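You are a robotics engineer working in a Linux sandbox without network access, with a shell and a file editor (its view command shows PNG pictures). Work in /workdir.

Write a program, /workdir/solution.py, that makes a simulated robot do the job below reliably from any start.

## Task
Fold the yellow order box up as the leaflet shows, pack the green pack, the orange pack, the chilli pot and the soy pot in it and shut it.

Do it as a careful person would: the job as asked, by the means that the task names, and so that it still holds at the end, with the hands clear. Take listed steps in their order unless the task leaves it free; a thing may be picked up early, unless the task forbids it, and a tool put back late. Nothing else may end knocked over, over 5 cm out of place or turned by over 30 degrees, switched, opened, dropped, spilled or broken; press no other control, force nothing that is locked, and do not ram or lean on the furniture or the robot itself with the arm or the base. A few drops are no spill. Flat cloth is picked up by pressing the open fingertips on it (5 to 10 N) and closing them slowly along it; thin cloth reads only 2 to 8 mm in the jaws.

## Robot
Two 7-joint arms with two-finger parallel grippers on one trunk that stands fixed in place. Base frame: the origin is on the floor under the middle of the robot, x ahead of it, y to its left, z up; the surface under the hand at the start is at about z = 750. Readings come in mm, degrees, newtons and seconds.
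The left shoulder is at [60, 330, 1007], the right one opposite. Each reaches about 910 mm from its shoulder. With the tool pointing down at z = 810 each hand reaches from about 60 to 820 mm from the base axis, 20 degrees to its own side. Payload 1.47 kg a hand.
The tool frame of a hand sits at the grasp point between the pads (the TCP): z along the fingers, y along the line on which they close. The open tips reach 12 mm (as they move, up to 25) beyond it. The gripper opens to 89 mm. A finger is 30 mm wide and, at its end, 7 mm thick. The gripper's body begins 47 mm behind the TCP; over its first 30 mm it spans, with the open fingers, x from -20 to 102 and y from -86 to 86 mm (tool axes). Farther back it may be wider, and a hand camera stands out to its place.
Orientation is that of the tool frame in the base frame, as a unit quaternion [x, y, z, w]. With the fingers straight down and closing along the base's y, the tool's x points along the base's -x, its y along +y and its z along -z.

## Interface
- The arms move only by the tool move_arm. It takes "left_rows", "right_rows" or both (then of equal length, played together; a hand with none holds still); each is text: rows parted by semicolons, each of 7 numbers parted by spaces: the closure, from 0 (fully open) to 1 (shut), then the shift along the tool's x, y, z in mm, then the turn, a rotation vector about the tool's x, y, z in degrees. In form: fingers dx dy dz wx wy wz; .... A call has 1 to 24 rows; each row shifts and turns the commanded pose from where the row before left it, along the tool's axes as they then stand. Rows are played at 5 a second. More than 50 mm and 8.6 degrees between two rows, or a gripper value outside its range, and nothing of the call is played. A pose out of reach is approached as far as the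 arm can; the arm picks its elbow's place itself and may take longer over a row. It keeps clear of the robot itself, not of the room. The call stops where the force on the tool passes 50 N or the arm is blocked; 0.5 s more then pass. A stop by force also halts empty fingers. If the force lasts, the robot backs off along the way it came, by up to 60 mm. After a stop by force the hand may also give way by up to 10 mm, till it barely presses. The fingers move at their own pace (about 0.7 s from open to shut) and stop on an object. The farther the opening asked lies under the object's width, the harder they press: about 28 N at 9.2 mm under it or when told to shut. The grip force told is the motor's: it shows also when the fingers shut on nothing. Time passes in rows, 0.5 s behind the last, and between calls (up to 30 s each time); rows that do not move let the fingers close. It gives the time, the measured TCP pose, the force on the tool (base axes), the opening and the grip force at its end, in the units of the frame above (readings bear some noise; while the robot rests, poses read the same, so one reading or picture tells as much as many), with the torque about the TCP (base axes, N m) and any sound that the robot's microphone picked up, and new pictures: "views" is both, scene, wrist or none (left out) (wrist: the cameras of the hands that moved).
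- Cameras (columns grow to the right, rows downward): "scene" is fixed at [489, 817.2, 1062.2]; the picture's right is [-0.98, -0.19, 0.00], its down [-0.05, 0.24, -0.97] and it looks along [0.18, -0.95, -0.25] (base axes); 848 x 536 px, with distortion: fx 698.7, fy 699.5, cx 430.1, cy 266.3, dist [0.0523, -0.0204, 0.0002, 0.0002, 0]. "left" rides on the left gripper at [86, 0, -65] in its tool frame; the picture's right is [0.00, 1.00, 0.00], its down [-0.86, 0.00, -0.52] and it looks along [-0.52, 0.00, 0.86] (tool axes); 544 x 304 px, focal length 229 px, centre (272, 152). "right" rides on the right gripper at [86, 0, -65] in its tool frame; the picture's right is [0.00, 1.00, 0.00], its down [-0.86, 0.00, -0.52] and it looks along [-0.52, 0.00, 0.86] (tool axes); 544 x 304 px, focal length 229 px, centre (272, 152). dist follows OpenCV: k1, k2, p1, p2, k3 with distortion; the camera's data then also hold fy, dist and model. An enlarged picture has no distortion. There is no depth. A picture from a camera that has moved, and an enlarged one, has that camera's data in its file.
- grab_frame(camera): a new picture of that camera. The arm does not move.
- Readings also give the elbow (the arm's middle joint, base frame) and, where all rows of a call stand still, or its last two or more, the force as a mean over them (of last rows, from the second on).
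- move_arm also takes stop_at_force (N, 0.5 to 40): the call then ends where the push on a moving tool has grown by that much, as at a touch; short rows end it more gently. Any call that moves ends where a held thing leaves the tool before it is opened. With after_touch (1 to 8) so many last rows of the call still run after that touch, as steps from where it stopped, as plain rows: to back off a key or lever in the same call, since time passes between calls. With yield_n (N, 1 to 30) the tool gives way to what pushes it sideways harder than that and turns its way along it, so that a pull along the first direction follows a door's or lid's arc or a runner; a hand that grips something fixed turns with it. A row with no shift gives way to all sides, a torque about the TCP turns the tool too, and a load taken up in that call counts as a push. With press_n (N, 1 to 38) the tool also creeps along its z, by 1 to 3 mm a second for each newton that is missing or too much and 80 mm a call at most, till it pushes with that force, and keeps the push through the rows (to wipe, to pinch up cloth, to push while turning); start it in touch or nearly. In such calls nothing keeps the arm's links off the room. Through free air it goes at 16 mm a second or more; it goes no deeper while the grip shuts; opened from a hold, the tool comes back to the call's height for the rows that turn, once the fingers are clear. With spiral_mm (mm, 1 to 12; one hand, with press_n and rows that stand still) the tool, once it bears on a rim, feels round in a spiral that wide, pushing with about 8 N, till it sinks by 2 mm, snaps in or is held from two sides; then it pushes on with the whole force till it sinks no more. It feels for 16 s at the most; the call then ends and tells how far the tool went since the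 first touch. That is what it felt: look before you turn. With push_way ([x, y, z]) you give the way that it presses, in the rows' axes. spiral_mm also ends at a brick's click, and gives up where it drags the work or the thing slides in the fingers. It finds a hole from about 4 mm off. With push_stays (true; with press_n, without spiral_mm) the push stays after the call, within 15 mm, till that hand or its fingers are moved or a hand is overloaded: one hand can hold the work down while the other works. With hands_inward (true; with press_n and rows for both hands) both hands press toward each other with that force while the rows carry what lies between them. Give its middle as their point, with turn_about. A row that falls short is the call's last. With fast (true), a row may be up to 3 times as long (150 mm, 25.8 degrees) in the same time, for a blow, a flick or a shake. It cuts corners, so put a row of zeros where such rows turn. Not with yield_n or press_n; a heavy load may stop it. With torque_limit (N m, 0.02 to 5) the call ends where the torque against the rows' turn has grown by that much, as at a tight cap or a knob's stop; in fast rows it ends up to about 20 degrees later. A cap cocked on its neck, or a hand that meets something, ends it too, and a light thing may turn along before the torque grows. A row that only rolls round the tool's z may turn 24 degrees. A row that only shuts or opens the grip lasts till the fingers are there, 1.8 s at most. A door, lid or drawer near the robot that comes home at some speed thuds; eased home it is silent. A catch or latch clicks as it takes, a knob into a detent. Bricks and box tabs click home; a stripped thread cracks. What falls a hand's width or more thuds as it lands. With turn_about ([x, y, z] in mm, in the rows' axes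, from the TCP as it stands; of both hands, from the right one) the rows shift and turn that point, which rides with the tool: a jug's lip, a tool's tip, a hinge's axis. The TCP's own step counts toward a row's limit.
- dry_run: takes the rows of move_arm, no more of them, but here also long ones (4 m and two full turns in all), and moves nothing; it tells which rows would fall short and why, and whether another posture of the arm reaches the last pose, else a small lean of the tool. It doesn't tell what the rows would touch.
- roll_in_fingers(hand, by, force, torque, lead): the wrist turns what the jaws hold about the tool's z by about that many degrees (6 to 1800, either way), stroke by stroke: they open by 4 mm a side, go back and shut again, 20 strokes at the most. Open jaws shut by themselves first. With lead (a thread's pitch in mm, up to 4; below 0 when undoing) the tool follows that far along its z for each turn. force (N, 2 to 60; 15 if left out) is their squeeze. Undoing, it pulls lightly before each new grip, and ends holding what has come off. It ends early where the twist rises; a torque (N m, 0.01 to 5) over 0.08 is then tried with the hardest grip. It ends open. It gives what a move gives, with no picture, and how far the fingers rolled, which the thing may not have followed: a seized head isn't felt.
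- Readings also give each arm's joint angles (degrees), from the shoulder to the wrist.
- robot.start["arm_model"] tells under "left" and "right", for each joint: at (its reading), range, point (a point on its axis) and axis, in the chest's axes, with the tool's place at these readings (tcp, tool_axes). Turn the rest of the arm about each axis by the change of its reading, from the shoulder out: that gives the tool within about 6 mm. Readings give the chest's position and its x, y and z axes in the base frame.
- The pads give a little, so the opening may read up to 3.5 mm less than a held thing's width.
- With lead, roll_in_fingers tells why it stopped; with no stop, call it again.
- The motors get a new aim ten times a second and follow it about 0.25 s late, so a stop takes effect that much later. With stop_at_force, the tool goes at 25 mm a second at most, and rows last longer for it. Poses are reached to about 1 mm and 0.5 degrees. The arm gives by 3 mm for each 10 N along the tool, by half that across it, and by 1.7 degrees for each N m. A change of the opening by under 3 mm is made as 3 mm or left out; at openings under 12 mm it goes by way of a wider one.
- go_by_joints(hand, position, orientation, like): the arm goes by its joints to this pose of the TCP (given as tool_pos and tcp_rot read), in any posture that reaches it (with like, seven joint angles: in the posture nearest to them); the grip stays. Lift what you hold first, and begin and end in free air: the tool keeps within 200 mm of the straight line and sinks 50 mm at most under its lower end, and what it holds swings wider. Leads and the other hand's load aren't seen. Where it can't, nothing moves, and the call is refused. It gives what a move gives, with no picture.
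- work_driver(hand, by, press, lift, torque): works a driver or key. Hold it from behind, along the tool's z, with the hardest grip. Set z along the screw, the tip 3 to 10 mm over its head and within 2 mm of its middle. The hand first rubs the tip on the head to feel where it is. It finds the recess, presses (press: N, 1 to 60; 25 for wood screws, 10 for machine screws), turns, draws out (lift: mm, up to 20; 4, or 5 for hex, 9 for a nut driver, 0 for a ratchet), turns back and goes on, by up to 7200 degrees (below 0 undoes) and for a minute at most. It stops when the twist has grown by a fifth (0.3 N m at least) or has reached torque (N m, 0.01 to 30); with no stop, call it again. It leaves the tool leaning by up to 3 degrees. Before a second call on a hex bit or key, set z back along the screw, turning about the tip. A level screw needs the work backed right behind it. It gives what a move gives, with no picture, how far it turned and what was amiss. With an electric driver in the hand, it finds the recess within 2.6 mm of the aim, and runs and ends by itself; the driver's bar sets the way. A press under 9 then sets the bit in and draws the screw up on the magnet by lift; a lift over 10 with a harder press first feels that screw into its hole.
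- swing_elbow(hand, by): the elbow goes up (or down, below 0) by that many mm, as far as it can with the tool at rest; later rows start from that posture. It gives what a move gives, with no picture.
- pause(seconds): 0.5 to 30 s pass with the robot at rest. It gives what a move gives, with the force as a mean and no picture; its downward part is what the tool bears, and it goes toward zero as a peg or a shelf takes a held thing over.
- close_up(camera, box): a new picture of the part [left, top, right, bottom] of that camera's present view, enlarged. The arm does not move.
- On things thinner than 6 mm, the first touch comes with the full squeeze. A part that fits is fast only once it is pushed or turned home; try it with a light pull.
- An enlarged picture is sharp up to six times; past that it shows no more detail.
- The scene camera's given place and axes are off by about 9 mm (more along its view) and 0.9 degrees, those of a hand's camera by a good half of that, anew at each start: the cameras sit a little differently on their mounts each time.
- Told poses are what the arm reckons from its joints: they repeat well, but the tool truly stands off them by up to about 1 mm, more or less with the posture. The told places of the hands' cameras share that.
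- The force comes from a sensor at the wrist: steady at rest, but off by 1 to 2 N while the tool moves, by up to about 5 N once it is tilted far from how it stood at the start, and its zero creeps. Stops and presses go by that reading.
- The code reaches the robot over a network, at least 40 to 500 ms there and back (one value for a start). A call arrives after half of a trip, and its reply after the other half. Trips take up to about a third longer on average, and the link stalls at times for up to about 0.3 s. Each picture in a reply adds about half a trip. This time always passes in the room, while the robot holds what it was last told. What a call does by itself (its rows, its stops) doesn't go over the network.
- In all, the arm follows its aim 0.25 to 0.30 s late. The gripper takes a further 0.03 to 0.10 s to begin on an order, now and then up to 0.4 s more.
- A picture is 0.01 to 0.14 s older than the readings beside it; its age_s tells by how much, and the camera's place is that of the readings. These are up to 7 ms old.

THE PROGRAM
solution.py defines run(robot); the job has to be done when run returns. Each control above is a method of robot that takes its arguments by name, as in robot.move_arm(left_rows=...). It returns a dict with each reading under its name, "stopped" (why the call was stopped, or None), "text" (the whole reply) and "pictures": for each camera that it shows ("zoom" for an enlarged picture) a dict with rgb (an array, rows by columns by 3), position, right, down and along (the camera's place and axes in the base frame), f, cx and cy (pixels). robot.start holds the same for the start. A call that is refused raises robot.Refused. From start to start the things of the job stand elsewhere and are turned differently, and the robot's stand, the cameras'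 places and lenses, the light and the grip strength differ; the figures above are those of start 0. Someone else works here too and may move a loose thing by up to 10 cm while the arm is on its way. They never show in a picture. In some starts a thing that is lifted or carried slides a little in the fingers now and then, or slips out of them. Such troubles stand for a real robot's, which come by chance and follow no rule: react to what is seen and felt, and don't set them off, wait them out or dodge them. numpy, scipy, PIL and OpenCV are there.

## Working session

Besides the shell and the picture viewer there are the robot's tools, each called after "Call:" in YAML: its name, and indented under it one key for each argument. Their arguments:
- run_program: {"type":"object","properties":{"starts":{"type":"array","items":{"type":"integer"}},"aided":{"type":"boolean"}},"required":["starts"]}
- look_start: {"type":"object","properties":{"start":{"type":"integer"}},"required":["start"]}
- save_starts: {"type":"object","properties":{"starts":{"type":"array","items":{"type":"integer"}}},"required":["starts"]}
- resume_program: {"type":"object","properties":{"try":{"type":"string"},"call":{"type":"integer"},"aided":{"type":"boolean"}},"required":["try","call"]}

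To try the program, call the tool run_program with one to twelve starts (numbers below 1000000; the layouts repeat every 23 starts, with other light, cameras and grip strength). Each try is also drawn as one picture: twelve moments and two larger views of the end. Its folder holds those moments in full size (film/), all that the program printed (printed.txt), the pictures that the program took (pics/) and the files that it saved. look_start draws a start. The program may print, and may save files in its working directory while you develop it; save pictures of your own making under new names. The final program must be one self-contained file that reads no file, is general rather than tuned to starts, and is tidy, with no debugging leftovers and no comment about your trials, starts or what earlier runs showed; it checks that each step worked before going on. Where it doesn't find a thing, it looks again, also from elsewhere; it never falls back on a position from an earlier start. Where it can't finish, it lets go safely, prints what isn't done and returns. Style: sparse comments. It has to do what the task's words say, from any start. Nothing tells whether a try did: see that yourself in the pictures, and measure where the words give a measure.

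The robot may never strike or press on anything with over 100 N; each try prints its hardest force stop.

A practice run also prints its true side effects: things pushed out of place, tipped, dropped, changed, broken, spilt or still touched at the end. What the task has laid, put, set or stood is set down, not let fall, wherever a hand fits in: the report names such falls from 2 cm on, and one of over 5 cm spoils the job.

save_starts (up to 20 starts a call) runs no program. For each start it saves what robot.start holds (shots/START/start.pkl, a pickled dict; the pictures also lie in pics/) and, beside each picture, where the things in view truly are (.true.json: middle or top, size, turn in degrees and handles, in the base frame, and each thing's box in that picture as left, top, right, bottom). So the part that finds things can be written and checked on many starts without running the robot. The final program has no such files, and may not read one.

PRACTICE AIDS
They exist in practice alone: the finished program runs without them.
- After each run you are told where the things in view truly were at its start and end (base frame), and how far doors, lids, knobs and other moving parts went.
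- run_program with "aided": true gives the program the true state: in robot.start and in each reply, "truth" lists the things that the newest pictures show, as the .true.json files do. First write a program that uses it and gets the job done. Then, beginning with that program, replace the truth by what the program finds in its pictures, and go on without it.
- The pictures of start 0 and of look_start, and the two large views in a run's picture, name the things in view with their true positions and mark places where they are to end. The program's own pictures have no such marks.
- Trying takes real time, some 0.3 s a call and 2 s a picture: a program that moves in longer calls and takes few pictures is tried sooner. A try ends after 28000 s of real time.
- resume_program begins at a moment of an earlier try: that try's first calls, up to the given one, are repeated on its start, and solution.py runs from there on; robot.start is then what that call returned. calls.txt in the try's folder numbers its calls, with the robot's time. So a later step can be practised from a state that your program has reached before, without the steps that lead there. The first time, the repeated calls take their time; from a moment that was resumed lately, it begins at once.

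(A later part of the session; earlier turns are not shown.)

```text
truly, at the start (base frame, mm): yellow order box middle [388.0, 69.0, 751.0], turned -88.0 degrees; green pack middle [367.0, 392.0, 764.0], turned -78.0 degrees; yellow order box inside top [392.0, 69.0, 752.0], turned -88.0 degrees; orange pack middle [420.0, -227.0, 764.0], turned -80.0 degrees; chilli pot middle [528.0, 388.0, 764.0], turned -76.0 degrees; soy pot middle [509.0, -259.0, 764.0], turned -109.0 degrees; yellow order box right inner wall middle [396.0, -119.0, 751.0], turned to 0.0 degrees (shut 90.0, open 0.0); yellow order box right wall top middle [394.0, -89.0, 751.0], turned to 0.0 degrees (shut 90.0, open 0.0); yellow order box right outer wall middle [393.0, -58.0, 751.0], turned to -0.0 degrees (shut 90.0, open 0.0); yellow order box right back ear middle [478.0, -49.0, 751.0], turned to 0.0 degrees (shut 90.0, open 0.0); yellow order box right front ear middle [307.0, -56.0, 751.0], turned to -0.0 degrees (shut 90.0, open 0.0); yellow order box right lid wing middle [567.0, -35.0, 751.0], turned to 0.0 degrees (shut 90.0, open 0.0); yellow order box left inner wall middle [380.0, 257.0, 751.0], turned to 0.0 degrees (shut 90.0, open 0.0); yellow order box left wall top middle [381.0, 226.0, 751.0], turned to 0.0 degrees (shut 90.0, open 0.0); yellow order box left outer wall middle [382.0, 196.0, 751.0], turned to -0.0 degrees (shut 90.0, open 0.0); yellow order box left back ear middle [468.0, 194.0, 751.0], turned to 0.0 degrees (shut 90.0, open 0.0)
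truly, at the end (base frame, mm): yellow order box left wall top middle [486.0, 154.0, 808.0], turned to 88.3 degrees (shut 90.0, open 0.0); yellow order box right wall top middle [483.0, -39.0, 808.0], turned to 94.0 degrees (shut 90.0, open 0.0); yellow order box left outer wall middle [486.0, 156.0, 780.0], turned to 89.5 degrees (shut 90.0, open 0.0); yellow order box left lid wing middle [485.0, 143.0, 785.0], turned to 103.2 degrees (shut 90.0, open 0.0); yellow order box right outer wall middle [483.0, -41.0, 780.0], turned to 89.5 degrees (shut 90.0, open 0.0); yellow order box right lid wing middle [482.0, -30.0, 785.0], turned to 95.9 degrees (shut 90.0, open 0.0); yellow order box left inner wall middle [486.0, 151.0, 780.0], turned to 91.0 degrees (shut 90.0, open 0.0); yellow order box right inner wall middle [483.0, -36.0, 780.0], turned to 85.2 degrees (shut 90.0, open 0.0); yellow order box lid middle [485.0, 58.0, 806.0], turned to 91.2 degrees (shut 90.0, open 0.0); yellow order box back wall middle [543.0, 57.0, 780.0], turned to 90.8 degrees (shut 90.0, open 0.0); yellow order box front wall middle [426.0, 59.0, 779.0], turned to 89.3 degrees (shut 90.0, open 0.0); box leaflet middle [858.0, 82.0, 883.0], turned -86.0 degrees
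truly, parts that move: yellow order box right inner wall turns from 90 (shut) to 0 (open) degrees: 0 at the start, -0.2 to 104.5 on the way, 85.2 at the end; yellow order box right wall top turns from 90 (shut) to 0 (open) degrees: 0 at the start, -0.4 to 100.5 on the way, 94 at the end; yellow order box right outer wall turns from 90 (shut) to 0 (open) degrees: -0 at the start, -0.1 to 90.4 on the way, 89.5 at the end; yellow order box right back ear turns from 90 (shut) to 0 (open) degrees: 0 at the start, -73.1 to 148.3 on the way, 89.5 at the end; yellow order box right front ear turns from 90 (shut) to 0 (open) degrees: -0 at the start, -0 to 156.8 on the way, 89.5 at the end; yellow order box right lid wing turns from 90 (shut) to 0 (open) degrees: 0 at the start, 0 to 172 on the way, 95.9 at the end; yellow order box left inner wall turns from 90 (shut) to 0 (open) degrees: 0 at the start, 0 to 92.3 on the way, 91 at the end; yellow order box left wall top turns from 90 (shut) to 0 (open) degrees: 0 at the start, 0 to 103.2 on the way, 88.3 at the end
The box is folded, packed and shut.

start 193: the program ran to its end; ended at 1139 s after 427 calls; force stops 0; side effects: none; picture: runs/064_start193/film.png
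truly, at the start (base frame, mm): yellow order box middle [375.0, -196.0, 751.0], turned -118.0 degrees; green pack middle [404.0, 162.0, 764.0], turned -102.0 degrees; yellow order box inside top [379.0, -198.0, 752.0], turned -118.0 degrees; orange pack middle [409.0, -417.0, 764.0], turned -61.0 degrees; chilli pot middle [517.0, 186.0, 764.0], turned -85.0 degrees; soy pot middle [545.0, -458.0, 764.0], turned -103.0 degrees; yellow order box right back ear middle [393.0, -343.0, 751.0], turned to 0.0 degrees (shut 90.0, open 0.0); yellow order box right lid wing middle [477.0, -376.0, 751.0], turned to 0.0 degrees (shut 90.0, open 0.0); yellow order box right outer wall middle [315.0, -308.0, 751.0], turned to -0.0 degrees (shut 90.0, open 0.0); yellow order box back wall middle [452.0, -237.0, 751.0], turned to -0.0 degrees (shut 90.0, open 0.0); yellow order box right wall top middle [301.0, -335.0, 751.0], turned to 0.0 degrees (shut 90.0, open 0.0); yellow order box lid middle [528.0, -277.0, 751.0], turned to 0.0 degrees (shut 90.0, open 0.0); yellow order box right inner wall middle [287.0, -362.0, 751.0], turned to 0.0 degrees (shut 90.0, open 0.0); yellow order box right front ear middle [242.0, -263.0, 751.0], turned to -0.0 degrees (shut 90.0, open 0.0); yellow order box tuck flap middle [601.0, -316.0, 751.0], turned to -0.0 degrees (shut 90.0, open 0.0); yellow order box left front ear middle [357.0, -48.0, 751.0], turned to -0.0 degrees (shut 90.0, open 0.0)
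truly, at the end (base frame, mm): yellow order box right wall top middle [491.0, -117.0, 808.0], turned to 86.9 degrees (shut 90.0, open 0.0); yellow order box left wall top middle [485.0, 75.0, 808.0], turned to 94.7 degrees (shut 90.0, open 0.0); yellow order box right outer wall middle [491.0, -120.0, 780.0], turned to 89.5 degrees (shut 90.0, open 0.0); yellow order box right lid wing middle [489.0, -109.0, 785.0], turned to 94.7 degrees (shut 90.0, open 0.0); yellow order box left outer wall middle [485.0, 77.0, 780.0], turned to 89.6 degrees (shut 90.0, open 0.0); yellow order box right inner wall middle [491.0, -114.0, 780.0], turned to 92.4 degrees (shut 90.0, open 0.0); yellow order box left lid wing middle [484.0, 64.0, 785.0], turned to 103.2 degrees (shut 90.0, open 0.0); yellow order box left inner wall middle [485.0, 72.0, 780.0], turned to 84.6 degrees (shut 90.0, open 0.0); yellow order box lid middle [488.0, -21.0, 806.0], turned to 91.0 degrees (shut 90.0, open 0.0); yellow order box back wall middle [546.0, -19.0, 780.0], turned to 91.0 degrees (shut 90.0, open 0.0); yellow order box front wall middle [429.0, -23.0, 779.0], turned to 89.3 degrees (shut 90.0, open 0.0); yellow order box tuck flap middle [431.0, -23.0, 778.0], turned to 88.5 degrees (shut 90.0, open 0.0); box leaflet middle [810.0, -126.0, 883.0], turned -91.0 degrees
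truly, parts that move: yellow order box right back ear turns from 90 (shut) to 0 (open) degrees: 0 at the start, -63.8 to 149.1 on the way, 89.5 at the end; yellow order box right lid wing turns from 90 (shut) to 0 (open) degrees: 0 at the start, 0 to 172 on the way, 94.7 at the end; yellow order box right outer wall turns from 90 (shut) to 0 (open) degrees: -0 at the start, -0 to 90.4 on the way, 89.5 at the end; yellow order box back wall turns from 90 (shut) to 0 (open) degrees: -0 at the start, -0 to 164.1 on the way, 91 at the end; yellow order box right wall top turns from 90 (shut) to 0 (open) degrees: 0 at the start, -0.5 to 88.9 on the way, 86.9 at the end; yellow order box lid turns from 90 (shut) to 0 (open) degrees: 0 at the start, -3.6 to 91 on the way, 91 at the end; yellow order box right inner wall turns from 90 (shut) to 0 (open) degrees: 0 at the start, -0.1 to 111 on the way, 92.4 at the end; yellow order box right front ear turns from 90 (shut) to 0 (open) degrees: -0 at the start, -0 to 158.5 on the way, 89.5 at the end
The box is folded, packed and shut.

start 194: the program ran to its end; ended at 1111 s after 405 calls; force stops 0; side effects: none; picture: runs/064_start194/film.png
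truly, at the start (base frame, mm): yellow order box middle [545.0, -35.0, 751.0], turned -52.0 degrees; green pack middle [527.0, 304.0, 764.0], turned -87.0 degrees; yellow order box inside top [548.0, -33.0, 752.0], turned -52.0 degrees; orange pack middle [540.0, -308.0, 764.0], turned -81.0 degrees; chilli pot middle [665.0, 292.0, 764.0], turned -94.0 degrees; soy pot middle [690.0, -356.0, 764.0], turned -83.0 degrees; yellow order box front wall middle [477.0, -88.0, 751.0], turned to 0.0 degrees (shut 90.0, open 0.0); yellow order box right front ear middle [552.0, -184.0, 751.0], turned to -0.0 degrees (shut 90.0, open 0.0); yellow order box left inner wall middle [430.0, 113.0, 751.0], turned to 0.0 degrees (shut 90.0, open 0.0); yellow order box left wall top middle [448.0, 89.0, 751.0], turned to 0.0 degrees (shut 90.0, open 0.0); yellow order box left outer wall middle [467.0, 65.0, 751.0], turned to -0.0 degrees (shut 90.0, open 0.0); yellow order box left back ear middle [538.0, 113.0, 751.0], turned to 0.0 degrees (shut 90.0, open 0.0); yellow order box left front ear middle [403.0, 9.0, 751.0], turned to -0.0 degrees (shut 90.0, open 0.0); yellow order box right outer wall middle [623.0, -136.0, 751.0], turned to -0.0 degrees (shut 90.0, open 0.0); yellow order box right wall top middle [642.0, -160.0, 751.0], turned to 0.0 degrees (shut 90.0, open 0.0); yellow order box left lid wing middle [615.0, 160.0, 751.0], turned to 0.0 degrees (shut 90.0, open 0.0)
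truly, at the end (base frame, mm): yellow order box left wall top middle [490.0, 82.0, 808.0], turned to 89.2 degrees (shut 90.0, open 0.0); yellow order box right wall top middle [484.0, -110.0, 808.0], turned to 86.1 degrees (shut 90.0, open 0.0); yellow order box left outer wall middle [490.0, 84.0, 780.0], turned to 89.5 degrees (shut 90.0, open 0.0); yellow order box right outer wall middle [484.0, -113.0, 780.0], turned to 89.5 degrees (shut 90.0, open 0.0); yellow order box right lid wing middle [483.0, -102.0, 785.0], turned to 94.8 degrees (shut 90.0, open 0.0); yellow order box left lid wing middle [488.0, 71.0, 785.0], turned to 103.2 degrees (shut 90.0, open 0.0); yellow order box left inner wall middle [490.0, 79.0, 780.0], turned to 90.1 degrees (shut 90.0, open 0.0); yellow order box right inner wall middle [484.0, -108.0, 780.0], turned to 93.2 degrees (shut 90.0, open 0.0); yellow order box lid middle [487.0, -14.0, 806.0], turned to 90.9 degrees (shut 90.0, open 0.0); yellow order box back wall middle [545.0, -16.0, 780.0], turned to 91.1 degrees (shut 90.0, open 0.0); yellow order box front wall middle [428.0, -13.0, 779.0], turned to 89.3 degrees (shut 90.0, open 0.0); yellow order box tuck flap middle [430.0, -13.0, 778.0], turned to 88.6 degrees (shut 90.0, open 0.0)
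truly, parts that move: yellow order box front wall turns from 90 (shut) to 0 (open) degrees: 0 at the start, 0 to 135.4 on the way, 89.3 at the end; yellow order box right front ear turns from 90 (shut) to 0 (open) degrees: -0 at the start, -0.1 to 159.1 on the way, 89.5 at the end; yellow order box left inner wall turns from 90 (shut) to 0 (open) degrees: 0 at the start, 0 to 90.1 on the way, 90.1 at the end; yellow order box left wall top turns from 90 (shut) to 0 (open) degrees: 0 at the start, 0 to 103.1 on the way, 89.2 at the end; yellow order box left outer wall turns from 90 (shut) to 0 (open) degrees: -0 at the start, -0 to 90.4 on the way, 89.5 at the end; yellow order box left back ear turns from 90 (shut) to 0 (open) degrees: 0 at the start, -46.8 to 150.4 on the way, 89.5 at the end; yellow order box left front ear turns from 90 (shut) to 0 (open) degrees: -0 at the start, -0.1 to 157.2 on the way, 89.5 at the end; yellow order box right outer wall turns from 90 (shut) to 0 (open) degrees: -0 at the start, -0 to 90.4 on the way, 89.5 at the end
The box is folded, packed and shut.

start 195: the program ran to its end; ended at 734 s after 294 calls; force stops 0; side effects: none; picture: runs/064_start195/film.png
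truly, at the start (base frame, mm): yellow order box middle [463.0, -54.0, 751.0], turned -98.0 degrees; green pack middle [458.0, 266.0, 764.0], turned -79.0 degrees; yellow order box inside top [467.0, -55.0, 752.0], turned -98.0 degrees; orange pack middle [462.0, -354.0, 764.0], turned -81.0 degrees; chilli pot middle [578.0, 300.0, 764.0], turned -102.0 degrees; soy pot middle [580.0, -314.0, 764.0], turned -89.0 degrees; yellow order box left wall top middle [485.0, 102.0, 751.0], turned to 0.0 degrees (shut 90.0, open 0.0); yellow order box left inner wall middle [489.0, 132.0, 751.0], turned to 0.0 degrees (shut 90.0, open 0.0); yellow order box left outer wall middle [481.0, 71.0, 751.0], turned to -0.0 degrees (shut 90.0, open 0.0); yellow order box left front ear middle [395.0, 78.0, 751.0], turned to -0.0 degrees (shut 90.0, open 0.0); yellow order box left back ear middle [565.0, 54.0, 751.0], turned to 0.0 degrees (shut 90.0, open 0.0); yellow order box front wall middle [377.0, -42.0, 751.0], turned to 0.0 degrees (shut 90.0, open 0.0); yellow order box right outer wall middle [446.0, -180.0, 751.0], turned to -0.0 degrees (shut 90.0, open 0.0); yellow order box right wall top middle [441.0, -211.0, 751.0], turned to 0.0 degrees (shut 90.0, open 0.0); yellow order box right inner wall middle [437.0, -241.0, 751.0], turned to 0.0 degrees (shut 90.0, open 0.0); yellow order box right front ear middle [362.0, -163.0, 751.0], turned to -0.0 degrees (shut 90.0, open 0.0)
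truly, at the end (base frame, mm): yellow order box middle [483.0, -15.0, 751.0], turned -89.0 degrees; green pack middle [459.0, 342.0, 764.0], turned -78.0 degrees; orange pack middle [463.0, -381.0, 764.0], turned -82.0 degrees; chilli pot middle [580.0, 327.0, 764.0], turned -102.0 degrees; soy pot middle [581.0, -369.0, 764.0], turned -89.0 degrees; yellow order box left lid wing middle [545.0, 98.0, 867.0], turned to 0.0 degrees (shut 90.0, open 0.0); yellow order box right lid wing middle [549.0, -125.0, 867.0], turned to 0.1 degrees (shut 90.0, open 0.0); yellow order box tuck flap middle [550.0, -13.0, 948.0], turned to 0.4 degrees (shut 90.0, open 0.0); yellow order box right wall top middle [485.0, -111.0, 808.0], turned to 87.0 degrees (shut 90.0, open 0.0); yellow order box lid middle [547.0, -13.0, 865.0], turned to 0.6 degrees (shut 90.0, open 0.0); yellow order box left back ear middle [519.0, 96.0, 779.0], turned to 57.1 degrees (shut 90.0, open 0.0); yellow order box left inner wall middle [480.0, 168.0, 774.0], turned to -0.8 degrees (shut 90.0, open 0.0); yellow order box right back ear middle [519.0, -110.0, 779.0], turned to 89.5 degrees (shut 90.0, open 0.0); yellow order box right outer wall middle [485.0, -113.0, 780.0], turned to 89.5 degrees (shut 90.0, open 0.0); yellow order box right inner wall middle [485.0, -108.0, 780.0], turned to 92.3 degrees (shut 90.0, open 0.0); yellow order box left wall top middle [480.0, 143.0, 757.0], turned to 30.6 degrees (shut 90.0, open 0.0)
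truly, parts that move: yellow order box left wall top turns from 90 (shut) to 0 (open) degrees: 0 at the start, 0 to 31.6 on the way, 30.6 at the end; yellow order box left inner wall turns from 90 (shut) to 0 (open) degrees: 0 at the start, -0.8 to 12 on the way, -0.8 at the end; yellow order box left outer wall turns from 90 (shut) to 0 (open) degrees: -0 at the start, -0 to 17.1 on the way, 4.3 at the end; yellow order box left front ear turns from 90 (shut) to 0 (open) degrees: -0 at the start, -0 to 158 on the way, 81 at the end; yellow order box left back ear turns from 90 (shut) to 0 (open) degrees: 0 at the start, -46 to 145.9 on the way, 57.1 at the end; yellow order box front wall turns from 90 (shut) to 0 (open) degrees: 0 at the start, 0 to 134.2 on the way, 91.2 at the end; yellow order box right outer wall turns from 90 (shut) to 0 (open) degrees: -0 at the start, -0.2 to 90.5 on the way, 89.5 at the end; yellow order box right wall top turns from 90 (shut) to 0 (open) degrees: 0 at the start, -0.3 to 88.9 on the way, 87 at the end
No click was heard from the left wall; a look will tell whether it stays up.
Stopped: a side wall does not stay up. Not done: rolling the side walls in; packing; folding the lid's flaps; shutting the lid.
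```

```bash
cd /workdir; wc -l dev/*.py; ls runs/064_start191 runs/064_start195; ls runs/064_start195/pics | wc -l
```

```text
    76 dev/base.py
    13 dev/data.py
    79 dev/dbg.py
    19 dev/e1.py
    17 dev/e2.py
    20 dev/e3.py
    34 dev/e4.py
     8 dev/e5.py
    29 dev/e6.py
    16 dev/e7.py
    26 dev/e8.py
     6 dev/e9.py
    12 dev/ed.py
    17 dev/frames.py
    11 dev/g1.py
    19 dev/g2.py
     8 dev/g3.py
    16 dev/g4.py
    22 dev/grip_ortho.py
   157 dev/job.py
     4 dev/k1.py
    11 dev/k2.py
    12 dev/k3.py
    46 dev/kfake.py
    27 dev/kin.py
   292 dev/lib.py
    14 dev/lint.py
    19 dev/m1.py
   821 dev/ops.py
   128 dev/ops2.py
    10 dev/ortho.py
    25 dev/r1.py
     8 dev/r2.py
   302 dev/see.py
    10 dev/sheet.py
   133 dev/sim.py
     1 dev/state.py
    10 dev/t1.py
    16 dev/t2.py
    12 dev/t3.py
    10 dev/t4.py
    30 dev/t5.py
    13 dev/t6.py
    22 dev/t7.py
     9 dev/t8.py
    22 dev/v1.py
    30 dev/v2.py
    15 dev/v3.py
    25 dev/v4.py
    13 dev/v5.py
    20 dev/v6.py
    27 dev/v7.py
    23 dev/v8.py
     8 dev/w1.py
    13 dev/w10.py
    14 dev/w11.py
    21 dev/w12.py
    21 dev/w2.py
    24 dev/w3.py
     9 dev/w4.py
    11 dev/w5.py
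     8 dev/w6.py
    25 dev/w7.py
     7 dev/w8.py
     9 dev/w9.py
    23 dev/x1.py
    41 dev/x2.py
    15 dev/x3.py
    18 dev/x4.py
    41 dev/x5.py
  3073 total
runs/064_start191:
calls.txt
film
film.png
pics
printed.txt
solution.py

runs/064_start195:
calls.txt
film
film.png
pics
printed.txt
solution.py
76
```

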